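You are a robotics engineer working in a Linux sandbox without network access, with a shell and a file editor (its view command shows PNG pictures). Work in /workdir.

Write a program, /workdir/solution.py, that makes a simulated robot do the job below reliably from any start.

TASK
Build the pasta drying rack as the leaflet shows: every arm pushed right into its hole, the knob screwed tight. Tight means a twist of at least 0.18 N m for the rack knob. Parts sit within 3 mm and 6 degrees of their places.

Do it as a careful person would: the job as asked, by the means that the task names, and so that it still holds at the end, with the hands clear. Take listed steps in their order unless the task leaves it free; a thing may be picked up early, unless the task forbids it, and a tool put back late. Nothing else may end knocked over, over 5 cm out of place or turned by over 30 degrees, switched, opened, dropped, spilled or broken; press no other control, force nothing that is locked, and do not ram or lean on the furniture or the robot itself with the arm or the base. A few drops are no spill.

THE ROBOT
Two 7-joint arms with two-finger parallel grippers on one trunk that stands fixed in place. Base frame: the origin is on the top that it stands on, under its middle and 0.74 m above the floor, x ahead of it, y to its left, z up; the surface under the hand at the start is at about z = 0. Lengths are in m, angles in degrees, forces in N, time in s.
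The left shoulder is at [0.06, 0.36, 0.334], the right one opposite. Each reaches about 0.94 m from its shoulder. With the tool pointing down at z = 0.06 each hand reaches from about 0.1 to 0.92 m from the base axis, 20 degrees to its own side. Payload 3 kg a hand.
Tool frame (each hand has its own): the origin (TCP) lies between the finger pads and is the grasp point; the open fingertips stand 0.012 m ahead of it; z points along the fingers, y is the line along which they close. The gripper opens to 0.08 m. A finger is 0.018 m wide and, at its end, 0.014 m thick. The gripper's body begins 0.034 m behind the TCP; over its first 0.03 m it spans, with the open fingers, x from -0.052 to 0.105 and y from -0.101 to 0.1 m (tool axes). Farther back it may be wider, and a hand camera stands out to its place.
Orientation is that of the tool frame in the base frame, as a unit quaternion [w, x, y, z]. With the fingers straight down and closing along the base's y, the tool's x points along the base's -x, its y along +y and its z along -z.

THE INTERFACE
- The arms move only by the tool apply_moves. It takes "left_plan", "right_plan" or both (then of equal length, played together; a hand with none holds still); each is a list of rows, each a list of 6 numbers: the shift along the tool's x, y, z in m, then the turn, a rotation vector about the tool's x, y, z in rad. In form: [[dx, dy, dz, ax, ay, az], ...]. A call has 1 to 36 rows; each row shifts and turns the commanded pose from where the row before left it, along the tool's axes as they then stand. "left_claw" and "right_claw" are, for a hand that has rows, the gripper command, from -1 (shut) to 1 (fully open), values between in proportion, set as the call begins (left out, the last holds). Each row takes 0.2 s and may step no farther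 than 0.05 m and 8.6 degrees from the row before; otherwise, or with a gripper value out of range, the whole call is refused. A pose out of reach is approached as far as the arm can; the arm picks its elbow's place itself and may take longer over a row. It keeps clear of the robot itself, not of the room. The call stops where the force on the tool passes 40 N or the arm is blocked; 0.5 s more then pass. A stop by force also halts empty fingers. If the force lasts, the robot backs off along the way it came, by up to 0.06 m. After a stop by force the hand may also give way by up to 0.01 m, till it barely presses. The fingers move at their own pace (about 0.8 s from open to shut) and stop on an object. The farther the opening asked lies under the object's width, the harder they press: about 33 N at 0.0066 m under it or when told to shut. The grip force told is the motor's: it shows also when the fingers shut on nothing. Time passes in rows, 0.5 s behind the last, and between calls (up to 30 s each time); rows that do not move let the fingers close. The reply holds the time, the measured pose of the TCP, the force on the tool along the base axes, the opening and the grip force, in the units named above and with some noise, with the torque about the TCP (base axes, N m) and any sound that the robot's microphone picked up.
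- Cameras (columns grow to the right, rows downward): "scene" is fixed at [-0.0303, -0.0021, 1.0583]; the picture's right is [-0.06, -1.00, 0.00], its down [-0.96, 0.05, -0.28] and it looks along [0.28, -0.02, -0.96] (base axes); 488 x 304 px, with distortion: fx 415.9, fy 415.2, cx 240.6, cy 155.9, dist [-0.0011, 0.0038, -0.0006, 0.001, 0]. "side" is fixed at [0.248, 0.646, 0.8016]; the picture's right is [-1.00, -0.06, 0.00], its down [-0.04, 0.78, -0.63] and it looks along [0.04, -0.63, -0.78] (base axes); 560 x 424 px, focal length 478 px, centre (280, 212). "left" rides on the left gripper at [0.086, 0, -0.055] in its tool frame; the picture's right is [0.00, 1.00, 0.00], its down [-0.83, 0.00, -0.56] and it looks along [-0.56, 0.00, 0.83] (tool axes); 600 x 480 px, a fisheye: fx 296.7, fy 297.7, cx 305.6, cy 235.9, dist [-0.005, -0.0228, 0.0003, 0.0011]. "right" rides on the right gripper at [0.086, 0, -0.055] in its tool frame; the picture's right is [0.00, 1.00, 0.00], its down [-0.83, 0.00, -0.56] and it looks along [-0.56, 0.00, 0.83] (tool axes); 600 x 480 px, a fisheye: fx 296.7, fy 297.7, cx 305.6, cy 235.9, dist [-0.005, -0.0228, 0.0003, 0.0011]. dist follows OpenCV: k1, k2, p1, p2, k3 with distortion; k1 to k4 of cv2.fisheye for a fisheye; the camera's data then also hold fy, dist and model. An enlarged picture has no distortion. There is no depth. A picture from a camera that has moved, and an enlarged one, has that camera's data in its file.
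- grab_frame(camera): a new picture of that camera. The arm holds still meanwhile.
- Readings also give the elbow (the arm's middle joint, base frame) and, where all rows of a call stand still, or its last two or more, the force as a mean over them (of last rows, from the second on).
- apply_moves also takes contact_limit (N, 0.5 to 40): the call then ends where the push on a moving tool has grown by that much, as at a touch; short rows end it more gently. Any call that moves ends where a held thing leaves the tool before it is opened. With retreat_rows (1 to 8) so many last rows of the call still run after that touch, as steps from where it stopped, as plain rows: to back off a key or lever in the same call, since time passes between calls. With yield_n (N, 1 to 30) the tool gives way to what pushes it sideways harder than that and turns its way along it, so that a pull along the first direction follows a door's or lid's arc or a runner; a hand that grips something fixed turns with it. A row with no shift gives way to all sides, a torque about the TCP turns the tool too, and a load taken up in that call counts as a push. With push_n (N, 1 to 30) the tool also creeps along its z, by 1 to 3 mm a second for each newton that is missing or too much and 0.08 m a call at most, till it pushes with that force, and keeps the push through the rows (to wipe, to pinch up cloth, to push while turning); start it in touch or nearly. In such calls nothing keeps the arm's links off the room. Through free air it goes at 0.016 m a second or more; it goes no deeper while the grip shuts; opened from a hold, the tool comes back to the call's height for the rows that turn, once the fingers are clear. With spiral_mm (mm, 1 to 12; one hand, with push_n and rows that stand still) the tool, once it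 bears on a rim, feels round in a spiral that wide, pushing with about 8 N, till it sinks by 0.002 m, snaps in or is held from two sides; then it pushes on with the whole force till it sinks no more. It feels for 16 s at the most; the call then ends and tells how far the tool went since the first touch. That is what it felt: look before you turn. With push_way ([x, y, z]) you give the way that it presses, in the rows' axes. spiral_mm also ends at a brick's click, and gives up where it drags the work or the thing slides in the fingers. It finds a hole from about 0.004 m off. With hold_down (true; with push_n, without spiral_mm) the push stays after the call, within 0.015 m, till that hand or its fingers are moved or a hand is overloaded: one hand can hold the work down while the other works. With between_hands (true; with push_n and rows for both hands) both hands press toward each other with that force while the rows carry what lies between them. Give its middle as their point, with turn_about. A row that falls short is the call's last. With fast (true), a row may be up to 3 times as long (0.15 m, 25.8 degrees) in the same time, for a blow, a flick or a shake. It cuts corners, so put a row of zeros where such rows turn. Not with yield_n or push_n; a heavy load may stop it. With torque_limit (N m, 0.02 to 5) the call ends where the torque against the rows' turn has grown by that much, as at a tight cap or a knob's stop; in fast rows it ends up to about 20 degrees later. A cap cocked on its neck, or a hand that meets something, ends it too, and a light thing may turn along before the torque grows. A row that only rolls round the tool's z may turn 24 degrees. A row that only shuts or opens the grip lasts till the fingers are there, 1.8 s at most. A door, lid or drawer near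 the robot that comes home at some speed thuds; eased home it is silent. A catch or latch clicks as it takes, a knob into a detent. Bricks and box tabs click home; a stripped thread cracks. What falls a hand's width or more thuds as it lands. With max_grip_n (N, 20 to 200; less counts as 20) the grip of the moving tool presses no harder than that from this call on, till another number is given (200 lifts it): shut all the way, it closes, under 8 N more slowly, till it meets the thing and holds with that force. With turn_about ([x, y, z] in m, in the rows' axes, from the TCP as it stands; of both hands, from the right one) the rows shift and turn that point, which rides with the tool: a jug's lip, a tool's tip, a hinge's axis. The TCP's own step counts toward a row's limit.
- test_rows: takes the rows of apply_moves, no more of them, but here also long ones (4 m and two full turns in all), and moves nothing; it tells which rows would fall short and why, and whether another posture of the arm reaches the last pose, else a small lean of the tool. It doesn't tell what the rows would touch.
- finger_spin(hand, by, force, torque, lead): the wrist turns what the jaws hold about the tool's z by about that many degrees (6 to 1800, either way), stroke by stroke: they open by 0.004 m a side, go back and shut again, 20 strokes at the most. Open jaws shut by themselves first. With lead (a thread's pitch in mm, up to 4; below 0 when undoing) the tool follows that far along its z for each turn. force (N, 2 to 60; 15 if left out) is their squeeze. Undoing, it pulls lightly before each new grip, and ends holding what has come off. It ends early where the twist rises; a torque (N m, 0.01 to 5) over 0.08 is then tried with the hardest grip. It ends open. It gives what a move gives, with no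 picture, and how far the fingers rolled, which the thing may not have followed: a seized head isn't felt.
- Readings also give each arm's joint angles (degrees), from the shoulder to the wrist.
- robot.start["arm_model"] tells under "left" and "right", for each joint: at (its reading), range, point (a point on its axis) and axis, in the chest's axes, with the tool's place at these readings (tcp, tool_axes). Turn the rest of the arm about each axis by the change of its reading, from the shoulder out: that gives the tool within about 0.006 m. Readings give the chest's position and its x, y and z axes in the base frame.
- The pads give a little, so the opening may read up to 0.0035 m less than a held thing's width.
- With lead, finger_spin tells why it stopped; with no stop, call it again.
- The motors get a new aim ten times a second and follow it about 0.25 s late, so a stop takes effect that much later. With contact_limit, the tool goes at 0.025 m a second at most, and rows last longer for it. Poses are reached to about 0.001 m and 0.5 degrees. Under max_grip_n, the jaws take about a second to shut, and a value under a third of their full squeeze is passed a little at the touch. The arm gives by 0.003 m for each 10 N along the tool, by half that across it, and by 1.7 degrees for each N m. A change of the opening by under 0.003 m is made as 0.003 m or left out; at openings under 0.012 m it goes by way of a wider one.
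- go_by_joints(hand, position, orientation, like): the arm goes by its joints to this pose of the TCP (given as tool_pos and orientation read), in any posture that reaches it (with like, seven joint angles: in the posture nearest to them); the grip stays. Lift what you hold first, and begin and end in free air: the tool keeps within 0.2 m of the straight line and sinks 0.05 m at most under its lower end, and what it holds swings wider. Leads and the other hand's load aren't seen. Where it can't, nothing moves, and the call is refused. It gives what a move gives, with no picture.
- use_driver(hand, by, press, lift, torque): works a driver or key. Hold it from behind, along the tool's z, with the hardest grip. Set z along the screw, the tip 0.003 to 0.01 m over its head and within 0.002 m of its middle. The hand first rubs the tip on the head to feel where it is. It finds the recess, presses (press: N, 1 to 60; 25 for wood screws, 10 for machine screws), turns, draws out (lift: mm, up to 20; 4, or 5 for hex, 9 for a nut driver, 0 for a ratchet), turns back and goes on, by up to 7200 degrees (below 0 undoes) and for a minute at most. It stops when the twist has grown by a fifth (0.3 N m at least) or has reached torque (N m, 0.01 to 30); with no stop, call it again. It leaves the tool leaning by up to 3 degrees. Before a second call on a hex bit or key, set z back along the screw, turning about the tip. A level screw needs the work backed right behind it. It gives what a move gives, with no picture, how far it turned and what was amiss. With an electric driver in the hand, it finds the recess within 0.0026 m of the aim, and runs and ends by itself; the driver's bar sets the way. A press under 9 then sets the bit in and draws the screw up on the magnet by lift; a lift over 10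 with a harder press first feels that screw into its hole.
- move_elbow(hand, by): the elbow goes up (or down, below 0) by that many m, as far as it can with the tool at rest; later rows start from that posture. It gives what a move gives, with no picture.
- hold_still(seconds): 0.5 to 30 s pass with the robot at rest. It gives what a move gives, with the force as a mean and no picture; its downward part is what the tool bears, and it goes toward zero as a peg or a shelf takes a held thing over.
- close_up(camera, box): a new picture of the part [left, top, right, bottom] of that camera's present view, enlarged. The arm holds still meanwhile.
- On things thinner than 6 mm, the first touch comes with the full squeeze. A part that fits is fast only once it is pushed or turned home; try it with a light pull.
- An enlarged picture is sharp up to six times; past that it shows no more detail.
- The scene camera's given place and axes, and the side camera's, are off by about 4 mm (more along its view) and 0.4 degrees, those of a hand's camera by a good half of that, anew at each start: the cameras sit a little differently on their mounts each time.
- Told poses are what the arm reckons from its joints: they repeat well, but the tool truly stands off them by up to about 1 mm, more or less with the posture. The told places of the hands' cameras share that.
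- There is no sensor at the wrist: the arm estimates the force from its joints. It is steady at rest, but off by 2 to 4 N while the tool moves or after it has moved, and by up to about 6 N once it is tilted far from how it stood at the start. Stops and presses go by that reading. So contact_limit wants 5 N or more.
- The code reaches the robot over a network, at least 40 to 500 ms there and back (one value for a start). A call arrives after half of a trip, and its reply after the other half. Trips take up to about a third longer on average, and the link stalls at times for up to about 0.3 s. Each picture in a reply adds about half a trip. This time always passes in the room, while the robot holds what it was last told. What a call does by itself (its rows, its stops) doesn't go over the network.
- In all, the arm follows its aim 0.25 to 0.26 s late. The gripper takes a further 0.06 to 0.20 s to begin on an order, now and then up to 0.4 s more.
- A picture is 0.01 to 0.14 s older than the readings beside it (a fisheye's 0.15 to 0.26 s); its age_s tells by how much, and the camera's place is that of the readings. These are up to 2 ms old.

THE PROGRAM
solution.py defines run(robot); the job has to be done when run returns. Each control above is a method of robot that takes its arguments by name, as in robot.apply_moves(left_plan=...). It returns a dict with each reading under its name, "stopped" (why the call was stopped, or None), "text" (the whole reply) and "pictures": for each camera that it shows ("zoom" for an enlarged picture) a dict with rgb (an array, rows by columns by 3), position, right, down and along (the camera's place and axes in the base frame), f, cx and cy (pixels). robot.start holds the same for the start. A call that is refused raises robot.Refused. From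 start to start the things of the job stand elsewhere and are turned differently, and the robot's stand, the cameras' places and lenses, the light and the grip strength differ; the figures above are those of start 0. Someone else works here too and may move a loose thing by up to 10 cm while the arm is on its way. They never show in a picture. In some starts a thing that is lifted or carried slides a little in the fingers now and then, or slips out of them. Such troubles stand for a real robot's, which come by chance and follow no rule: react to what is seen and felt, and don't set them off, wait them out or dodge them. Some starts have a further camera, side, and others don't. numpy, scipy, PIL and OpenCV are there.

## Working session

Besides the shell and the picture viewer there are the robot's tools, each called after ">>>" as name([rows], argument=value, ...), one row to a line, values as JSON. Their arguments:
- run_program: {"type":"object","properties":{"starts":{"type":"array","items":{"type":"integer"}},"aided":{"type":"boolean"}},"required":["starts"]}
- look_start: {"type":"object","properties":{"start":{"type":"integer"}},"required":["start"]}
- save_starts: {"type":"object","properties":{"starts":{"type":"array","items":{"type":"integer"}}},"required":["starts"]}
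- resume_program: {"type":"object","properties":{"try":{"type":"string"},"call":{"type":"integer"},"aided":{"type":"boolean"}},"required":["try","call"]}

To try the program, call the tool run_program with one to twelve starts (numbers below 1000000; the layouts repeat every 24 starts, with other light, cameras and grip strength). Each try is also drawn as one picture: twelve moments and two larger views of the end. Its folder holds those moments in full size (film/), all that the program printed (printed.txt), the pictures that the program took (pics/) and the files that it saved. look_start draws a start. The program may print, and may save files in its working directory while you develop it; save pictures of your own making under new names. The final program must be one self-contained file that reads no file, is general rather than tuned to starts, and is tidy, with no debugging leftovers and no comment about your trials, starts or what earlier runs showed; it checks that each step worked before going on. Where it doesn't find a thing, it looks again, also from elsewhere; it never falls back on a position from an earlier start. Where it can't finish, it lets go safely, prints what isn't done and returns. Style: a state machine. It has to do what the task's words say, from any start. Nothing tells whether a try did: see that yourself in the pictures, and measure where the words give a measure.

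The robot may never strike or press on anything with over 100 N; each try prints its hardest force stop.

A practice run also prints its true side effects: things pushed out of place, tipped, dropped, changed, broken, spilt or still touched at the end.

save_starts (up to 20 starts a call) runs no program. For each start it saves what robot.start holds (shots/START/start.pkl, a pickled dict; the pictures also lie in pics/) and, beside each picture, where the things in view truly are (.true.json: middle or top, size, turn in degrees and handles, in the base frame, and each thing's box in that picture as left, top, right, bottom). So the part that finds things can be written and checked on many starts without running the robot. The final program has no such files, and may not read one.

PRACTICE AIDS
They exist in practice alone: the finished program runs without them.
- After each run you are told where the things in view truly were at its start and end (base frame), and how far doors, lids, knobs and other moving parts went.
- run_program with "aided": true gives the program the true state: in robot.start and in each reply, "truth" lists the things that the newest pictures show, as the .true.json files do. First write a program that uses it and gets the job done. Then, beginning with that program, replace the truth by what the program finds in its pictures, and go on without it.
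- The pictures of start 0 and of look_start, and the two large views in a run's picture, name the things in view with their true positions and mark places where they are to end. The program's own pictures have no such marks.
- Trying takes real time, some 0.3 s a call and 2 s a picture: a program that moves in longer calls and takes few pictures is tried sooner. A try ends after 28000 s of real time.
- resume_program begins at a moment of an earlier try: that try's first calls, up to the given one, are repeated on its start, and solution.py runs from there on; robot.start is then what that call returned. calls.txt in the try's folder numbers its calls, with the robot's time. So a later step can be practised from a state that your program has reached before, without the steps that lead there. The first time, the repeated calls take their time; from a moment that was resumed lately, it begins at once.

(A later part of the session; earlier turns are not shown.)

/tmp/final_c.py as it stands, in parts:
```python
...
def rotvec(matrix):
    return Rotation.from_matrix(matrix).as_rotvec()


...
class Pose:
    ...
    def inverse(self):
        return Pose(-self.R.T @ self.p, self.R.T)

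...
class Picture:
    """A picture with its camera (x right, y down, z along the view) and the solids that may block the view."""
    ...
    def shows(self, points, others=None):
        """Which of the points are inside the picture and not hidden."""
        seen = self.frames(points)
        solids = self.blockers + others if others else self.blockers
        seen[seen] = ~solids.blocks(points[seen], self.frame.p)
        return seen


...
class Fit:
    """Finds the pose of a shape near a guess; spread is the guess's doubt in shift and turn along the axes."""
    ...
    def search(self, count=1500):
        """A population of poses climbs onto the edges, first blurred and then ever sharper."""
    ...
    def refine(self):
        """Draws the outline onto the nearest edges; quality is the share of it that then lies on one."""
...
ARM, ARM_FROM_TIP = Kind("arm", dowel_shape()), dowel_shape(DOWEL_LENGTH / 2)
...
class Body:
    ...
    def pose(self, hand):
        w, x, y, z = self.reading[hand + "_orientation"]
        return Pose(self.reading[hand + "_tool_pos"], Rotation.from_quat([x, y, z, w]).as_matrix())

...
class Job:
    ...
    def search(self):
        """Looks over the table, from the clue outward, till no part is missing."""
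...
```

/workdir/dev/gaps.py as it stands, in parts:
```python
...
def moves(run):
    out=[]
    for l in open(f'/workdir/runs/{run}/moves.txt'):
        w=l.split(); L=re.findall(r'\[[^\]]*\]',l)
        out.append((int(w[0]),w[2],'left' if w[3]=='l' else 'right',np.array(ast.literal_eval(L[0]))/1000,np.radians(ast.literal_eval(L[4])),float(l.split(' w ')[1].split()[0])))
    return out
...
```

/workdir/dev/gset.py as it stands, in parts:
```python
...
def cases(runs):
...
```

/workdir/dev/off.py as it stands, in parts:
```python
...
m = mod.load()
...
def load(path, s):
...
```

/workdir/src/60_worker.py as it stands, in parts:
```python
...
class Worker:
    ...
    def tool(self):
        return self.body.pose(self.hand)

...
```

```bash
cd /workdir && ./py - <<'P'
from gset import *
D = []
for name, c0, c, flags, j, put in cases(['060_start10', '060_start11']):
    h = j.worker.hand; row = []
    for k in (c0, c):
        p = put(k); d = j.worker.tool.inverse() * (p.told * j.body.mount[h].inverse())
        row += [*(1000 * d.p), np.degrees(np.linalg.norm(m.rotvec(d.R)))]
    D.append(row)
D = np.array(D); print(len(D)); print('rms', np.sqrt((D ** 2).mean(0)).round(2)); print('max', np.abs(D).max(0).round(2)); print(D[:8].round(2))
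P
sed -n 75,109p src/40_camera.py
```

```text
73
rms [0.51 0.54 0.2  0.13 0.7  0.67 0.22 0.14]
max [1.6  1.6  0.47 0.26 1.58 1.49 0.63 0.25]
[[-0.02  0.15 -0.02  0.07 -0.28  0.59 -0.18  0.13]
 [ 0.4   0.79  0.16  0.18  0.66 -0.29  0.14  0.1 ]
 [ 0.36  0.71 -0.08  0.16 -0.12  0.17  0.05  0.08]
 [ 0.12 -0.31  0.07  0.04 -1.01 -1.06 -0.02  0.18]
 [ 0.1  -0.34 -0.04  0.06 -1.07 -0.53  0.2   0.13]
 [ 0.12 -0.12 -0.08  0.14  0.29  0.17  0.28  0.08]
 [ 0.3  -0.08 -0.18  0.06 -0.81 -1.49 -0.17  0.07]
 [ 0.23 -0.22  0.21  0.09 -0.21  0.43 -0.31  0.08]]
        self.rgb = data["rgb"]
        self.told = Pose(data["position"], axes(np.array(data["along"]), np.array(data["right"])))
        self.frame = self.told * correction if correction else self.told
        self.focal = np.array([data["f"], data.get("fy", data["f"])])
        self.centre = np.array([data["cx"], data["cy"]]) - 0.5
        self.fisheye = data["dist"] if data.get("model") == "fisheye" else None
        self.size = np.array(self.rgb.shape[1::-1])
        self.blockers = blockers or Obstacles()

    @cached_property
    def edges(self):
        return Edges(self.rgb, 0.8 if self.fisheye is not None else 1.2)

    def project(self, points, frame=None):
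        frame = frame or self.frame
        local = (points - frame.p) @ frame.R
        if self.fisheye is None:
            return self.centre + self.focal * local[..., :2] / np.maximum(local[..., 2:], 1e-4)
        radius = np.linalg.norm(local[..., :2], axis=-1, keepdims=True) + 1e-12
        angle = np.arctan2(radius, local[..., 2:])
        bent = angle * np.polyval([*self.fisheye[::-1], 1], np.minimum(angle, 1.2) ** 2)
        return self.centre + self.focal * local[..., :2] * bent / radius

    def frames(self, points):
        """Which of the points fall inside the picture."""
        pixels = self.project(points)
        inside = ((pixels > 4) & (pixels < self.size - 5)).all(-1)
        return inside & (unit(points - self.frame.p) @ self.frame.z > 0.53)

    def shows(self, points, others=None):
        """Which of the points are inside the picture and not hidden."""
        seen = self.frames(points)
        solids = self.blockers + others if others else self.blockers
        seen[seen] = ~solids.blocks(points[seen], self.frame.p)
        return seen
```

```bash
cd /workdir && ./py - <<'P'
from gset import *
d = '/workdir/runs/060_start112'
j = load(d + '/k0386_INSERT.pkl', 112)
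zooms = sorted(glob.glob(d + '/pics/*_zoom.png'), key=lambda f: int(os.path.basename(f).split('_')[0]))
T = {int(l.split()[0]): float(l.split()[1]) for l in open(d + '/calls.txt')}
calls = [int(l.split()[0]) for l in open(d + '/calls.txt') if 'close_up' in l]
pic = dict(zip(calls, zooms)); moves = {int(l.split()[0]): l for l in open(d + '/moves.txt')}
n = 0
for c in calls:
    if c - 1 in moves and c + 1 in pic and c > 100:
        mv = moves[c - 1]; h = {'l': 'left', 'r': 'right'}[mv.split()[3]]
        lists = [ast.literal_eval(x) for x in re.findall(r'\[[^\]]*\]', mv)[:2]]
        j.body.reading[h + '_tool_pos'] = np.array(lists[0]) / 1000; j.body.reading[h + '_orientation'] = lists[1]
        out = []; k = c
        while k in pic:
            a = json.load(open(pic[k][:-3] + 'json')); a['rgb'] = np.zeros((2, 2, 3)); p = m.Picture(a)
            e = j.body.pose(h).inverse() * (p.told * j.body.mount[h].inverse()); out.append((round(T[k] - T[c - 1], 1), (1000 * e.p).round(1).tolist())); k += 1
        print(c, mv.split()[2:5], out); n += 1
        if n > 16: break
P
```

```text
137 ['apply', 'r', '3'] [(0.0, [-0.7, -0.8, -0.2]), (0.2, [-0.7, -0.8, -0.2]), (0.6, [-0.7, -0.8, -0.2])]
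173 ['apply', 'r', '6'] [(0.2, [0.3, -1.1, -0.2]), (0.4, [0.3, -1.1, -0.2])]
205 ['apply', 'l', '6'] [(0.1, [-0.5, 0.0, -0.2]), (0.4, [-0.6, -0.1, -0.1])]
237 ['apply', 'l', '6'] [(0.1, [0.2, 0.5, 0.0]), (0.4, [0.2, 0.5, 0.1])]
269 ['apply', 'l', '6'] [(0.1, [-0.4, 0.6, 0.3]), (0.3, [-0.4, 0.6, 0.4])]
285 ['apply', 'r', '3'] [(0.1, [-0.0, 0.3, -0.2]), (0.2, [-0.0, 0.3, -0.2]), (0.6, [-0.0, 0.3, -0.2])]
306 ['apply', 'r', '3'] [(0.1, [-0.4, 0.1, -0.2]), (0.2, [-0.4, 0.1, -0.2]), (0.7, [-0.4, 0.1, -0.2])]
349 ['apply', 'r', '6'] [(0.1, [-0.6, -0.7, -0.1]), (0.3, [-0.6, -0.7, -0.1])]
377 ['apply', 'r', '5'] [(0.1, [0.4, -1.0, -0.4]), (0.4, [0.3, -0.9, -0.3])]
407 ['apply', 'r', '6'] [(0.1, [0.8, -0.1, -0.0]), (0.4, [0.8, -0.1, -0.0])]
412 ['apply', 'r', '3'] [(0.1, [0.7, -1.5, 0.1]), (0.3, [0.7, -1.5, 0.1]), (0.6, [0.7, -1.4, -0.0])]
418 ['apply', 'r', '3'] [(0.1, [0.8, -0.2, -0.0]), (0.4, [0.9, -0.1, -0.0]), (0.6, [0.8, -0.2, -0.0])]
423 ['apply', 'r', '3'] [(0.0, [-0.3, 0.2, -0.5]), (0.3, [-0.3, 0.2, -0.5]), (0.6, [-0.3, 0.2, -0.5])]
428 ['apply', 'r', '3'] [(0.3, [-0.3, -0.8, 0.0]), (0.6, [-0.3, -0.8, -0.1]), (0.9, [-0.3, -0.8, -0.1])]
433 ['apply', 'r', '3'] [(0.1, [-0.3, -0.6, -0.2]), (5.3, [-0.4, -0.6, -0.1])]
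467 ['apply', 'r', '5'] [(0.1, [0.5, -0.1, -0.2]), (0.4, [0.5, -0.1, -0.2])]
500 ['apply', 'l', '6'] [(0.1, [0.4, 0.3, -0.2]), (0.3, [0.4, 0.2, -0.2])]
```

```bash
cd /workdir && ./py - <<'P'
from gset import *
D = []
for name, c0, c, flags, j, put in cases(['060_start10', '060_start11']):
    h = j.worker.hand; row = []
    L = [l for l in open(f'/workdir/runs/{name}/log.txt') if 'fit peep' in l and int(l.split()[2][1:]) > c][:2]
    for k in [c] + [int(l.split()[2][1:]) for l in L]:
        p = put(k); d = j.worker.tool.inverse() * (p.told * j.body.mount[h].inverse())
        row += [*(1000 * d.p), *np.degrees(m.rotvec(d.R))]
    D.append(row)
D = np.array(D).reshape(len(D), 3, 6); print('rms', np.sqrt((D ** 2).mean(0)).round(2))
print('grip-peep', np.sqrt(((D[:, 0] - D[:, 1]) ** 2).mean(0)).round(2), 'peep-peep', np.sqrt(((D[:, 2] - D[:, 1]) ** 2).mean(0)).round(2))
X = D.reshape(-1, 6); print(np.corrcoef(X.T).round(2))
P
awk '$1>=385 && $1<=397' runs/060_start112/moves.txt | cut -c1-200
```

```text
rms [[0.7  0.67 0.22 0.09 0.09 0.06]
 [0.71 0.68 0.23 0.09 0.08 0.06]
 [0.68 0.67 0.2  0.09 0.09 0.07]]
grip-peep [0.25 0.22 0.24 0.06 0.07 0.06] peep-peep [0.23 0.23 0.19 0.04 0.05 0.05]
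[[ 1.    0.2  -0.04  0.33  0.1   0.13]
 [ 0.2   1.    0.2   0.29 -0.    0.11]
 [-0.04  0.2   1.    0.02  0.31  0.04]
 [ 0.33  0.29  0.02  1.    0.04  0.23]
 [ 0.1  -0.    0.31  0.04  1.   -0.02]
 [ 0.13  0.11  0.04  0.23 -0.02  1.  ]]
385 587.5 apply r 8 [390.9, 200.3, 104.1] [-0.001, 1.0, -0.004, 0.0] F [0.1, -1.6, -0.6] M [0.18, 0.27, -0.32] w 0.0105 q [73.7, 35.9, -15.5, 104.0, 13.6, 41.8, -128.5] 
387 591.5 go_by r 0 [364.6, 133.7, 293.7] [-0.028, -0.489, 0.862, 0.131] F [1.1, -0.5, -0.7] M [0.15, 0.34, -0.1] w 0.0105 q [39.5, 6.4, 15.6, 118.0, 16.5, 53.4, -13.9] 
388 595.0 go_by r 0 [317.3, 28.2, 344.9] [0.002, 0.497, 0.868, 0.0] F [0.2, -1.2, -0.7] M [0.4, 0.12, -0.08] w 0.0105 q [4.6, -22.3, 47.8, 132.2, 17.9, 64.3, 101.8] 
389 596.2 apply r 3 [318.2, 27.6, 344.8] [-0.003, 0.503, 0.864, 0.003] F [-0.7, -0.7, -0.1] M [0.22, 0.03, -0.12] w 0.0105 q [4.6, -22.4, 47.5, 132.4, 18.6, 64.0, 102.0] 
391 598.1 apply r 5 [266.1, -1.6, 256.0] [0.002, 0.499, 0.866, -0.001] F [1.0, -0.3, -0.4] M [-0.02, 0.23, -0.11] w 0.0105 q [9.2, -26.5, 51.0, 148.2, 25.7, 52.2, 100.5] 
393 599.6 apply r 3 [269.5, -8.7, 219.2] [0.009, 0.497, 0.868, -0.002] F [0.4, -0.8, -0.5] M [-0.04, 0.14, -0.17] w 0.0105 q [7.0, -22.2, 54.4, 151.3, 24.3, 44.9, 101.1] 
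394 600.6 apply r 2 [270.1, -9.3, 219.1] [0.009, 0.497, 0.868, -0.002] F [-0.4, -0.8, -0.7] M [0.04, 0.12, -0.25] w 0.0105 q [6.9, -22.1, 54.4, 151.3, 24.2, 44.9, 101.1] 
396 605.0 apply r 17 [275.8, -17.2, 220.8] [0.009, 0.497, 0.868, -0.007] F [0.5, -0.5, -0.3] M [-0.01, 0.24, -0.09] w 0.0105 q [6.8, -22.7, 53.2, 151.6, 23.9, 45.7, 99.9] 
```

```bash
cd /workdir && cat > dev/gset2.py <<'E'
from gset import *
import sys
out = []
for name, c0, c, flags, j, put in cases(sys.argv[2:]):
    p0 = put(c0); first = j.worker.tool * j.worker.held.pose; seen = p0.frame.inverse() * first
    f0 = m.Fit([p0], m.ARM.rough, first, np.zeros(6), j.worker.tool.R).refine()
    p = put(c); tool = j.worker.tool; pose = p.frame * seen
    tip0 = pose(-m.ARM.half * m.UP); shows = bool(p.shows(pose([-m.ARM.half * m.UP]))[0])
    spread = (0.002, 0.0006, 0.002, 0.01, 0.05 * shows, 0.01)
    row = dict(name=name, c0=c0, c=c, flags=flags, shows=shows, first=(f0.quality, float(f0.ends)))
    for key, fit in (('fix', m.Fit([p], m.ARM.rough, pose, np.zeros(6), tool.R).refine()), ('ref', m.Fit([p], m.ARM.rough, pose, spread, tool.R).refine()), ('sea', m.Fit([p], m.ARM.rough, pose, spread, tool.R).search())):
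        row[key] = (fit.quality, float(fit.ends), *(1000 * (fit.pose(-m.ARM.half * m.UP) - tip0) @ tool.R))
    out.append(row)
pickle.dump(out, open(sys.argv[1], 'wb'))
E
(timeout 570 ./py dev/gset2.py /tmp/g1.pkl 058 060_start10 060_start11 > /tmp/s1.txt 2>&1 & timeout 570 ./py dev/gset2.py /tmp/g2.pkl 059 060_start12 060_start13 > /tmp/s2.txt 2>&1; wait); cat /tmp/s1.txt /tmp/s2.txt
./py - <<'P'
import pickle, numpy as np
R = pickle.load(open('/tmp/g1.pkl','rb')) + pickle.load(open('/tmp/g2.pkl','rb'))
S = [r for r in R if r['shows']]
print(len(R), len(S)); pc = (0, 1, 5, 25, 50)
for k in ('first', 'fix', 'ref', 'sea'): print(k, 'q', np.percentile([r[k][0] for r in S], pc).round(2), 'ends', np.percentile([r[k][1] for r in S], pc).round(2))
print('rms shift', np.sqrt(np.median(np.array([r['sea'][2:] for r in S]) ** 2, 0)).round(2))
f = lambda v: ' '.join(f'{x:.2f}' for x in v[:2]) + ' |' + ' '.join(f'{x:.1f}' for x in v[2:])
for r in R:
    a, b = np.array(r['ref']), np.array(r['sea'])
    if r['flags'] != 'T' or np.linalg.norm(b[2:]) > 1.0 or (r['shows'] and min(b[1], r['first'][1]) < 0.4):
        print(r['name'][-9:], r['c'], r['flags'], int(r['shows']), 'first', f(r['first']), 'fix', f(r['fix'][:2]), 'ref', f(a), 'sea', f(b))
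P
```

```text
433 424
first q [0.64 0.72 0.75 0.83 0.86] ends [0.18 0.37 0.55 0.71 0.78]
fix q [0.12 0.28 0.6  0.72 0.77] ends [0.01 0.05 0.23 0.58 0.7 ]
ref q [0.39 0.6  0.71 0.77 0.8 ] ends [0.03 0.14 0.51 0.66 0.74]
sea q [0.5  0.67 0.71 0.77 0.8 ] ends [0.02 0.43 0.53 0.66 0.74]
rms shift [0.12 0.1  0.09]
8_start81 202 FFFT 1 first 0.86 0.74 | fix 0.69 0.61 | ref 0.77 0.81 |0.2 0.2 0.9 sea 0.78 0.82 |0.3 0.2 1.0
8_start82 215 T 1 first 0.86 0.80 | fix 0.71 0.23 | ref 0.71 0.25 |0.1 -0.1 -0.2 sea 0.87 0.72 |1.4 -0.0 -0.6
8_start82 245 T 1 first 0.89 0.80 | fix 0.63 0.11 | ref 0.88 0.88 |0.6 -0.0 -1.4 sea 0.88 0.88 |0.6 -0.0 -1.4
8_start84 481 FT 1 first 0.88 0.86 | fix 0.78 0.64 | ref 0.81 0.64 |-0.2 -0.2 -0.0 sea 0.78 0.50 |-0.1 -0.0 2.5
8_start84 593 T 1 first 0.92 0.85 | fix 0.61 0.15 | ref 0.87 0.65 |0.1 0.1 -1.2 sea 0.87 0.65 |0.1 0.1 -1.2
8_start85 438 T 1 first 0.71 0.27 | fix 0.71 0.50 | ref 0.77 0.69 |-0.0 -0.1 0.9 sea 0.77 0.69 |-0.0 -0.1 0.9
8_start88 572 FT 0 first 0.87 0.00 | fix 0.76 0.00 | ref 0.73 0.00 |0.0 0.1 0.1 sea 0.73 0.00 |0.0 0.1 0.2
8_start89 501 FT 1 first 0.79 0.71 | fix 0.62 0.50 | ref 0.71 0.67 |-0.4 -0.0 -0.4 sea 0.71 0.67 |-0.4 -0.0 -0.4
8_start91 185 T 1 first 0.79 0.18 | fix 0.76 0.31 | ref 0.80 0.77 |-0.2 -0.1 -1.2 sea 0.80 0.77 |-0.2 -0.1 -1.2
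8_start92 392 FFFFFT 1 first 0.90 0.80 | fix 0.78 0.67 | ref 0.80 0.64 |-0.2 -0.0 1.1 sea 0.82 0.66 |-0.2 -0.0 0.7
8_start93 482 FFT 0 first 0.77 0.00 | fix 0.78 0.00 | ref 0.75 0.00 |0.2 -0.4 -1.2 sea 0.75 0.00 |0.2 -0.4 -1.2
8_start94 412 T 1 first 0.74 0.46 | fix 0.58 0.04 | ref 0.79 0.73 |-1.0 0.4 0.2 sea 0.78 0.72 |-1.0 0.4 0.2
_start106 165 T 1 first 0.86 0.84 | fix 0.42 0.08 | ref 0.78 0.57 |-0.0 0.5 1.6 sea 0.78 0.57 |-0.0 0.5 1.6
_start106 195 T 1 first 0.75 0.71 | fix 0.55 0.05 | ref 0.72 0.56 |-0.8 0.5 0.4 sea 0.72 0.56 |-0.8 0.5 0.4
_start106 526 T 1 first 0.91 0.80 | fix 0.51 0.18 | ref 0.82 0.76 |0.1 0.1 1.5 sea 0.82 0.76 |0.1 0.1 1.5
_start106 557 T 1 first 0.89 0.84 | fix 0.55 0.11 | ref 0.78 0.64 |-0.0 0.3 1.6 sea 0.78 0.64 |-0.0 0.3 1.6
_start107 552 T 1 first 0.91 0.85 | fix 0.74 0.50 | ref 0.84 0.54 |-0.3 0.1 0.5 sea 0.82 0.57 |-0.3 0.0 1.6
_start109 379 FFFFFFT 1 first 0.86 0.64 | fix 0.75 0.64 | ref 0.77 0.80 |-0.1 0.1 -0.4 sea 0.77 0.80 |-0.1 0.1 -0.4
_start112 338 T 1 first 0.90 0.83 | fix 0.73 0.37 | ref 0.89 0.73 |-0.1 -0.2 1.2 sea 0.89 0.73 |-0.1 -0.2 1.2
_start112 392 T! 1 first 0.84 0.79 | fix 0.44 0.03 | ref 0.55 0.03 |-0.1 -0.3 -1.4 sea 0.50 0.02 |1.5 -1.1 7.5
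_start112 594 T 0 first 0.81 0.00 | fix 0.78 0.00 | ref 0.79 0.00 |-0.1 0.1 0.7 sea 0.79 0.00 |-1.1 0.2 0.4
_start112 659 T 1 first 0.92 0.89 | fix 0.79 0.63 | ref 0.84 0.63 |0.1 -0.3 0.0 sea 0.77 0.82 |0.2 -0.1 3.3
_start102 353 T 1 first 0.79 0.37 | fix 0.70 0.55 | ref 0.81 0.71 |-0.1 0.1 0.2 sea 0.81 0.71 |-0.1 0.1 0.2
_start103 420 T 1 first 0.82 0.74 | fix 0.18 0.04 | ref 0.39 0.11 |-0.3 0.1 1.3 sea 0.71 0.62 |-0.0 0.1 1.1
_start104 239 T 1 first 0.87 0.64 | fix 0.71 0.29 | ref 0.72 0.18 |-0.0 -0.1 -1.2 sea 0.77 0.59 |-0.1 -0.4 1.3
_start111 429 FFFFFF! 1 first 0.86 0.66 | fix 0.77 0.71 | ref 0.78 0.71 |-0.1 -0.1 -0.1 sea 0.79 0.68 |0.0 -0.2 3.1
_start119 533 T 0 first 0.80 0.00 | fix 0.74 0.00 | ref 0.76 0.00 |0.1 -0.3 0.8 sea 0.75 0.00 |-0.9 -0.2 0.4
_start119 566 T 0 first 0.75 0.00 | fix 0.71 0.00 | ref 0.77 0.00 |0.3 0.3 -1.7 sea 0.77 0.00 |0.3 0.3 -1.7
9_start97 271 T 1 first 0.88 0.85 | fix 0.71 0.31 | ref 0.77 0.79 |0.0 -0.2 -1.0 sea 0.77 0.79 |0.0 -0.2 -1.0
9_start97 597 T 1 first 0.84 0.80 | fix 0.57 0.27 | ref 0.82 0.78 |0.3 0.3 -1.1 sea 0.82 0.78 |0.3 0.3 -1.0
9_start97 655 T 1 first 0.93 0.88 | fix 0.61 0.14 | ref 0.66 0.13 |0.1 0.2 -1.1 sea 0.83 0.73 |-0.6 0.2 -0.9
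9_start98 370 T 1 first 0.64 0.48 | fix 0.57 0.33 | ref 0.58 0.34 |-0.1 0.1 -0.0 sea 0.58 0.34 |-0.1 0.1 -0.0
_start122 197 T 1 first 0.94 0.94 | fix 0.82 0.46 | ref 0.92 0.95 |-0.1 0.1 -1.1 sea 0.92 0.95 |-0.1 0.1 -1.1
_start122 576 T 1 first 0.91 0.90 | fix 0.62 0.28 | ref 0.76 0.33 |-0.4 -0.0 -1.8 sea 0.88 0.82 |-1.5 -0.0 -1.5
_start124 228 T 1 first 0.86 0.86 | fix 0.72 0.41 | ref 0.91 0.89 |0.2 -0.3 -1.6 sea 0.91 0.89 |0.2 -0.3 -1.6
_start124 285 T 1 first 0.80 0.57 | fix 0.21 0.06 | ref 0.56 0.15 |-0.3 0.1 1.4 sea 0.82 0.72 |0.4 0.1 1.0
_start126 426 T 1 first 0.68 0.34 | fix 0.68 0.61 | ref 0.71 0.63 |-0.1 0.0 -0.4 sea 0.71 0.63 |-0.1 0.0 -0.4
_start127 171 T 1 first 0.83 0.23 | fix 0.77 0.55 | ref 0.82 0.79 |-0.2 0.1 -0.6 sea 0.82 0.79 |-0.2 0.1 -0.6
_start127 393 T 1 first 0.92 0.82 | fix 0.62 0.21 | ref 0.77 0.39 |-0.3 -0.2 -0.5 sea 0.77 0.39 |-0.3 -0.2 -0.5
_start127 559 T 1 first 0.76 0.67 | fix 0.24 0.06 | ref 0.77 0.80 |0.5 0.3 1.4 sea 0.78 0.81 |0.5 0.2 1.4
_start128 227 T 1 first 0.86 0.71 | fix 0.65 0.21 | ref 0.79 0.67 |0.4 0.1 -1.4 sea 0.79 0.66 |0.4 0.1 -1.4
_start128 365 T 1 first 0.87 0.72 | fix 0.56 0.26 | ref 0.78 0.69 |0.0 -0.2 -1.2 sea 0.78 0.69 |0.0 -0.2 -1.3
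_start128 569 T 1 first 0.73 0.36 | fix 0.58 0.31 | ref 0.67 0.29 |-0.2 0.1 -0.1 sea 0.67 0.29 |-0.2 0.1 -0.1
_start128 663 T 1 first 0.90 0.88 | fix 0.73 0.19 | ref 0.82 0.61 |-0.1 -0.1 1.3 sea 0.82 0.61 |-0.1 -0.1 1.3
_start134 130 T 1 first 0.86 0.57 | fix 0.56 0.01 | ref 0.64 0.11 |0.6 0.1 -2.0 sea 0.78 0.60 |-2.3 0.2 -1.1
_start134 161 T 1 first 0.86 0.63 | fix 0.69 0.27 | ref 0.81 0.63 |-0.1 0.1 -1.0 sea 0.81 0.63 |-0.1 0.1 -1.0
```

```bash
cd /workdir && ls && wc -l src/*.py && cat src/65_gauge.py && cat src/60_worker.py
```

```text
__pycache__
dev
pics
py
runs
shots
solution.py
src
start0
    11 src/00_head.py
    16 src/05_const.py
   103 src/10_geom.py
   127 src/20_arm.py
   137 src/30_space.py
   109 src/40_camera.py
   124 src/42_shape.py
   134 src/44_fit.py
   125 src/46_kit.py
   181 src/48_find.py
   114 src/50_body.py
   243 src/52_plan.py
    64 src/54_bench.py
   238 src/60_worker.py
   143 src/65_gauge.py
   185 src/70_choose.py
   390 src/90_job.py
  2444 total
# ---------------------------------------------------------------- measuring


class Gauge:
    """Measures things with the camera of the hand that is at work, and keeps what is known of the rack up to date."""

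    def __init__(self, worker):
        self.worker, self.rack = worker, worker.bench.rack

    def hiding(self, leave_out=None, bare=False):
        """The rack and the held part, as they may block the view."""
        solids, held = self.rack.solids(bare, leave_out), self.worker.held
        return solids + Part(held.kind, self.worker.tool * held.pose).solids() if held else solids

    def fit(self, part, spread, others, shape=None):
        """Fits a part that is about where it is thought to be; the spread is along its own axes."""
        picture = self.worker.look(part.extent(0.004 + 2 * max(spread[:3])))
        return Fit([picture], shape or part.kind.shape, part.pose, spread, part.pose.R, others).search()

    def lying(self, kind, pose):
        """Where a loose part truly is, if it lies at about this pose."""
        spread = (0.004, 0.003, 0.004, 0.02, 0.03, 0) if kind is ARM else (0.003, 0.003, 0.004, 0.1, 0.1, 0)
        fit = self.fit(Part(kind, pose), spread, self.hiding(), kind.rough)
        return fit.pose if fit.quality > 0.45 else None

    def open_side(self, part):
        """The side of a lying arm that has the warm tabletop, if a mat is too close on the other one for a finger."""
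        picture, across = self.worker.look(part.extent(0.03)), unit(np.cross(UP, part.pose.z))
        middle = part.pose(np.linspace(-0.03, 0.03, 13)[:, None] * UP)
        ahead, behind = (np.percentile(warmth(colours_at(picture, middle + out * across)), 30) for out in (0.03, -0.03))
        return np.sign(ahead - behind) * across if abs(ahead - behind) > 0.4 else None

    def close_look(self, part, least):
        """The part as an enlarged picture shows it, with its ends told apart, if it fits at least so well."""
        kind, picture = part.kind, self.worker.look(part.extent(0.012))
        swing = 0.003 / max(kind.radius, kind.half)
        fits = [Fit([picture], kind.rough, pose, (0.003, 0.003, 0.004, swing, swing, 0), pose.R, self.hiding()).search()
                for pose in (part.pose, part.pose.turned(np.pi * part.pose.x))]
        # From below a part shows only some of the edges that it shows from above, so that view has to fit far better.
        fit = max(fits, key=lambda fit: fit.quality * (0.76 if fit.pose.z[2] < -0.8 else 1))
        sound = fit.quality > least + (1 - fit.seen) / 4 and kind_by_colour(picture, kind, fit.pose) is kind
        return Part(kind, fit.pose, fit.quality) if sound else None

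    def grip(self):
        """Sees how the held part sits in the fingers, which leave it free only to slide and to swivel between them."""
        held, tool = self.worker.held, self.worker.tool
        kind, part = held.kind, Part(held.kind, tool * held.pose)
        picture, fits = self.worker.look(part.extent(0.008)), []
        swivel_shows = kind is not ARM or picture.shows(part.pose([-ARM.half * UP]))[0]
        for slide, swivel in ((0.002, 0.05 * swivel_shows), (0.008, 0.2)):
            spread = (slide, 0.0006, slide, 0.01, swivel, 0.01)
            fits.append(Fit([picture], kind.rough, part.pose, spread, tool.R).search())
            if fits[-1].quality > 0.6:
                break
        fit = max(fits, key=lambda fit: fit.quality)
        if fit.quality < 0.42:
            raise Setback(f"the {kind.name} can't be made out in the fingers")
        if kind in HUBS and part.tilt < UPRIGHT:
            pose = spun(fit.pose, best_spin([fit], kind.shape))
            fit = Fit([picture], kind.shape, pose, (0.0005, 0.0005, 0.0005, 0.01, 0.01, 0.04), pose.R).refine()
        held.pose = tool.inverse() * fit.pose
        return held.pose

    def spot_stand(self, camera):
        """Where the stand is, roughly, if this camera shows it."""
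        body = self.worker.body
        for _, guess in Overhead(body.look(camera), self.worker.bench.room, 0.003).guesses(ROUND_STAND, [Pose()], 2):
            picture, built = body.look(camera, Rack(guess).extent()), Rack(guess, self.rack.height)
            spread = (0.006, 0.006, 0.004, 0.003, 0.003, 0)
            fit = Fit([picture], ROUND_STAND, guess, spread, others=built.solids(bare=True)).search()
            if fit.quality > 0.5:
                return Pose(flat(fit.pose.p), rot(self.rack.bearing * UP))
        return None

    def fit_stand(self, shape, spread):
        """Fits the stand to a picture of the whole of it and one of its stud."""
        rack, look = self.rack, self.worker.look
        pictures = [look(rack.extent()), look(ball(rack.pose((POST_TOP - 0.008) * UP), 0.028))]
        fit = Fit(pictures, shape, rack.pose, spread, others=self.hiding(bare=True)).search()
        if fit.quality < 0.5:
            raise StandLost("the stand is not where it was")
        return fit

    def stand(self):
        """Sees where the stand is, to a fraction of a millimetre."""
        pose = self.fit_stand(STAND, (0.003, 0.003, 0.0005, 0.001, 0.001, 0)).pose
        self.rack.pose = Pose(pose.p, axes(UP, pose.x)).shifted(POST_TOP * flat(pose.z))
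        return self.rack.pose

    def stand_bearing(self, fits):
        """Finds how the stand is turned, by its post while that shows and else by its top hub."""
        rack, shape = self.rack, STAND
        if RED in STACK[:rack.height]:
            level, shape = STACK.index(RED), RED.shape
            spread, others = (0.001, 0.001, 0.001, 0.02, 0.02, 0), self.hiding(level)
            fits = [Fit(fit.pictures, RED.rough, Rack(fit.pose).seat(level), spread, others=others).search()
                    for fit in fits]
        rack.bearing += wrap(square_bearing(fits, shape) - rack.bearing, np.pi / 2)
        rack.pose = spun(rack.pose, rack.bearing)

    def on_post(self, pose):
        """Where the next part of the stack is, if it is on the post at about this pose."""
        kind = STACK[self.rack.height]
        fit = self.fit(Part(kind, pose), (0.001, 0.001, 0.002, 0.02, 0.02, 0), self.hiding(), kind.rough)
        return fit.pose if fit.quality > 0.5 and abs(fit.pose.p[2] - pose.p[2]) < 0.003 else None

    def hub(self, level):
        """Sees where a hub on the post is, and with it the rack, which a push may have shifted."""
        seat = self.rack.seat(level)
        fit = self.fit(Part(STACK[level], seat), (0.002, 0.002, 0.0007, 0.02, 0.02, 0.04), self.hiding(level))
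        if fit.quality < 0.45:
            raise StandLost("the rack is not where it was")
        self.rack.pose = self.rack.pose.shifted(flat(fit.pose.p - seat.p))
        return fit.pose

    def peep(self, level, hub):
        """Sees a hub through the gap between the fingers; where too little of it shows, it is taken to have stayed."""
        fit = self.fit(Part(STACK[level], hub), (0.003, 0.003, 0.0004, 0.003, 0.003, 0.03), self.hiding(level))
        return fit.pose if fit.quality > 0.5 and fit.seen > 0.12 else hub

    def arm(self, hole):
        """Tells whether a hole has an arm in it; if so, notes that, and whether it stands proud of its seat."""
        rack, seat = self.rack, self.rack.arm(hole)
        picture = self.worker.look(Part(ARM, seat).extent(0.02))
        rack.proud.pop(hole, None)
        tip = (seat * Pose(-ARM.half * UP)).turned(-DROOP * seat.y)
        for out in (0.001, 0.009):
            fit = Fit([picture], ARM_FROM_TIP, tip.shifted(out * tip.z), (0.001, 0.001, 0.004, 0.04, 0.025, 0),
                      tip.R, self.hiding(hole)).search()
            if fit.quality > 0.5 and fit.seen > 0.5:
                play = out + fit.offset()[2]
                rack.filled.add(hole)
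                if play > MOST_PLAY:
                    rack.proud[hole] = fit.pose * Pose((ARM.half - play) * UP)
                return True
        return False

    def knob(self):
        """Where the knob is on the stud, if it is there."""
        level = STACK.index(KNOB)
        guess = self.rack.seat(level).shifted(0.003 * UP)
        fit = self.fit(Part(KNOB, guess), (0.0007, 0.0007, 0.004, 0.02, 0.02, 0), self.hiding(level))
        return fit.pose if fit.quality > 0.45 else None
# ---------------------------------------------------------------- moving

PARKED = np.radians([-22, -72, 0, 144, 0, 110, -22])
HEADROOM = Obstacles(planes=[(UP, 0.05)])


class Worker:
    """Moves one hand at a time among the things on the bench."""

    def __init__(self, body, bench):
        self.body, self.bench = body, bench
        self.rng = np.random.default_rng(0)
        self.hand = HANDS[0]
        self.held = None  # the part in that hand, with its pose in the tool frame
        self.exits = []  # the poses that lead from a tight place back to free air
        self.reach, self.snags = None, []  # the last reach, and those that ended in a setback

    @property
    def tool(self):
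        return self.body.pose(self.hand)

    @property
    def force(self):
        return self.body.force(self.hand)

    def other_arm(self, hand, parked):
        other = other_hand(hand)
        posture = PARKED if parked else self.body.joints(other)
        centres, radii = self.body.arms[other].spheres(posture, finger_spheres(0.08))
        return Obstacles(rods=[(c, c, r) for c, r in zip(centres[0], radii)])

    def plan(self, hand, ways, solids):
        """The best of the ways for a hand; those that have failed before count as hard."""
        posture = self.body.joints(hand) if hand == self.hand else PARKED
        snags = [snag.way.goal for snag in self.snags if snag.hand == hand]
        costs = [way.cost + 0.6 * sum(np.dot(way.goal.gap(snag), (100, 3)) < 1 for snag in snags) for way in ways]
        space = Space(self.body.arms[hand], solids, self.other_arm(hand, True))
        return ways and plan(hand, space, ways, costs, self.rng, posture)

    def plan_either(self, ways, solids):
        """Plans for the hand that is at work, and for the other as well if that one is free to rest and has it hard."""
        reach = self.plan(self.hand, ways, solids)
        if self.held or (reach and reach.score > 0.5):
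            return reach
        return best([reach, self.plan(other_hand(self.hand), ways, solids)])

    def shun(self):
        self.snags += filter(None, [self.reach])
        self.reach = None

    def travel(self, reach, opening=None):
        """Takes the hand to the beginning of its way, with the other arm parked."""
        if not reach:
            raise Setback("out of reach")
        self.leave()
        self.reach = reach
        self.park(other_hand(reach.hand))
        self.hand = reach.hand
        beginning = (reach.way.poses() + [reach.way.goal])[0]
        self._route(self.hand, reach.posture, beginning)
        self.move(beginning, settle=2, opening=opening)

    def hover(self, spot):
        """Takes a camera over a spot of the table, and tells whether that could be done."""
        bench = self.bench
        standing = sum((arm.foot for arm in self.body.arms.values()), POLE + bench.rack.solids())
        near_table = bench.room.holds(spot + ring(0.08, 0, 8)[0]).any()
        reach = near_table and self.plan_either(overlooks(spot, standing, self.rng), bench.solids())
        if reach:
            self.travel(reach)
        return bool(reach)

    def leave(self, **options):
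        """Goes back to free air."""
        exits, self.exits = self.exits, []
        for pose in exits:
            self.body.glide(self.hand, pose, settle=2 * (pose is exits[-1]), **options)
        self.check()

    def park(self, hand):
        if np.abs(self.body.joints(hand) - PARKED).max() > 0.2:
            self._route(hand, PARKED, self.body.arms[hand].forward(PARKED))

    def stand_back(self):
        self.leave()
        self.park(other_hand(self.hand))
        self.park(self.hand)

    def _route(self, hand, goal, pose):
        arm, here = self.body.arms[hand], self.body.joints(hand)
        riding = finger_spheres(self.body.opening(hand))
        if self.held and hand == self.hand:
            riding = np.vstack([riding, self.held.spheres()])
        space = Space(arm, self.bench.solids() + HEADROOM, self.other_arm(hand, False), riding)
        routes = (space.route(here, goal, self.rng, gap) for gap in (0.02, 0.01, 0.007, 0.005, LEAST_GAP))
        route = next(filter(None, routes), None)
        if route is None:
            raise Setback("no free path")
        for corner in route:
            count = int(np.abs((corner - here) / [1, 1, 1, 1, 1.5, 1.5, 2.6]).max()) + 1
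            for q in np.linspace(here, corner, count + 1)[1:]:
                self._swing(hand, here, q, pose if np.allclose(q, goal) else arm.forward(q))
                here = q

    def _swing(self, hand, start, end, pose, halvings=2):
        """Goes by the joints; what the robot refuses is tried in halves, and at last in a straight line."""
        try:
            self.check(self.body.swing(hand, end, pose))
        except self.body.robot.Refused:
            if not halvings:
                return self.check(self.body.glide(hand, pose))
            middle = (start + end) / 2
            self._swing(hand, start, middle, self.body.arms[hand].forward(middle), halvings - 1)
            self._swing(hand, middle, end, pose, halvings - 1)

    def check(self, stopped=None):
        """Raises if the held part is gone or the move was stopped."""
        if self.held and not self.grips(self.held):
            name, self.held = self.held.kind.name, None
            raise Mishap(f"the {name} slipped out", self.tool.p)
        if stopped:
            raise Mishap(stopped)

    def grips(self, held):
        """Whether the fingers stand as far apart as this part is wide between them."""
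        width = 2 * (held.kind.half if abs(held.pose.z[1]) > 0.7 else held.kind.radius)
        return -0.0055 < self.body.opening(self.hand) - width < 0.003

    def move(self, pose, **options):
        """Goes straight through free air."""
        for _ in range(2):
            self.check(self.body.glide(self.hand, pose, **options))
            distance, angle = self.tool.gap(pose)
            if distance < 0.003 and angle < 0.04:
                return
        raise Setback("the arm fell short")

    def aim(self, pose):
        """Goes to a pose as exactly as the arm can."""
        self.move(pose, settle=1)
        if self.tool.gap(pose)[0] > 0.0005:
            self.move(pose, settle=1)

    def feel(self, pose, limit=7):
        """Goes slowly toward a pose till it touches something, stops pressing, and tells how much way is left."""
        way = unit(pose.p - self.tool.p)
        stopped = self.body.glide(self.hand, pose, pace=0.003, contact_limit=limit)
        left = float((pose.p - self.tool.p) @ way)
        if left > 0.001 and not stopped:
            self.body.nudge(self.hand, [-left * way])
        self.check()
        return left

    def grope(self, way):
        """Presses lightly along the way and circles ever wider; tells whether the held part dropped in."""
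        start, across = self.tool.p, axes(way, self.tool.y)
        self.body.nudge(self.hand, [0.0025 * way])
        for radius in (0.001, 0.0015, 0.002, 0.0025):
            circle = ring(radius, 0, 12)[0] @ across.T
            self.check(self.body.nudge(self.hand, [*circle, circle[0], np.zeros(3)]))
            if (self.tool.p - start) @ way > 0.0015:
                return True
        self.body.nudge(self.hand, [-0.0025 * way])
        return False

    def work_in(self, goal):
        """Feels its way to a pose, past the rims that the held part catches on; tells whether it got there."""
        way = unit(goal.p - self.tool.p)
        for _ in range(4):
            if self.feel(goal) < 0.0025:
                return True
            if not self.grope(way):
                return False
            goal = self.tool.shifted(((goal.p - self.tool.p) @ way) * way)
        return False

    def wriggle(self, aside, ahead):
        """Steps aside and goes ahead in a narrow helix, so that a tip that grazes a rim slips past it."""
        circles = np.tile(ring(0.0006, 0, 7)[0], (2, 1)) @ axes(ahead, self.tool.y).T
        helix = circles + np.linspace(0, 1, len(circles))[:, None] * ahead
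        self.check(self.body.nudge(self.hand, aside + np.array([np.zeros(3), *helix, ahead, ahead])))

    def press(self, goal, way):
        """Goes slowly to a pose, and on along the way in tiny steps till something pushes back."""
        free = self.force
        self.move(goal.shifted(-0.0005 * way), pace=0.003, settle=2)
        for _ in range(5):
            if (free - self.force) @ way > 3.5:
                break
            self.check(self.body.nudge(self.hand, [0.0007 * way] * 2))

    def take(self, part, way):
        """Goes down round a part with the grip of this way, and shuts the fingers on it."""
        kind, goal = part.kind, part.pose * way.grip.inverse()
        self.exits = [goal.shifted(way.leads[0])]
        self.move(goal.shifted(-0.035 * goal.z))
        if all(self.feel(goal) > 0.0035 for _ in range(2)):
            raise Setback(f"the hand met something at the {kind.name}", part.pose.p)
        self.body.jaws(self.hand, 0.0)
        held = Part(kind, self.tool.inverse() * part.pose)
        if not self.grips(held):
            self.body.jaws(self.hand, kind.opening)
            raise Setback(f"the fingers missed the {kind.name}", part.pose.p)
        self.held = held

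    def rake(self, way):
        """Goes down till a finger lands on something, sideways just over that, and up again."""
        above, down, aside = way.poses()
        self.exits = [above]
        self.move(down.shifted(0.035 * UP))
        self.feel(down)
        self.body.nudge(self.hand, [0.001 * UP] * 2)
        self.feel(self.tool.shifted(aside.p - down.p))
        self.exits = [self.tool.shifted(above.p - down.p)]
        self.leave(pace=0.015)

    def carry(self, goal):
        """Lifts what is held just clear of the table, puts it down with the tool at this pose, and lets go."""
        for pose, pace in ((self.tool.shifted(0.012 * UP), 0.004), (goal.shifted(0.012 * UP), 0.004), (goal, 0.002)):
            stopped = self.body.glide(self.hand, pose, pace=pace, settle=2 * (pose is goal), contact_limit=23)
            if stopped or not self.grips(self.held):
                break
        self.exits = [self.tool.shifted(0.1 * UP)]
        self.release()
        self.check(stopped)

    def release(self):
        self.body.jaws(self.hand, self.held.kind.opening)
        self.held = None

    def spin(self, degrees):
        """Screws the knob on by so much, ending with open fingers; tells whether it stood the full twist."""
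        stopped = self.body.spin(self.hand, degrees)
        self.held, self.exits = None, [self.tool.shifted(0.07 * UP)]
        return "torque asked for" in (stopped or "")

    def look(self, points=None):
        return self.body.look(self.hand, points)
```

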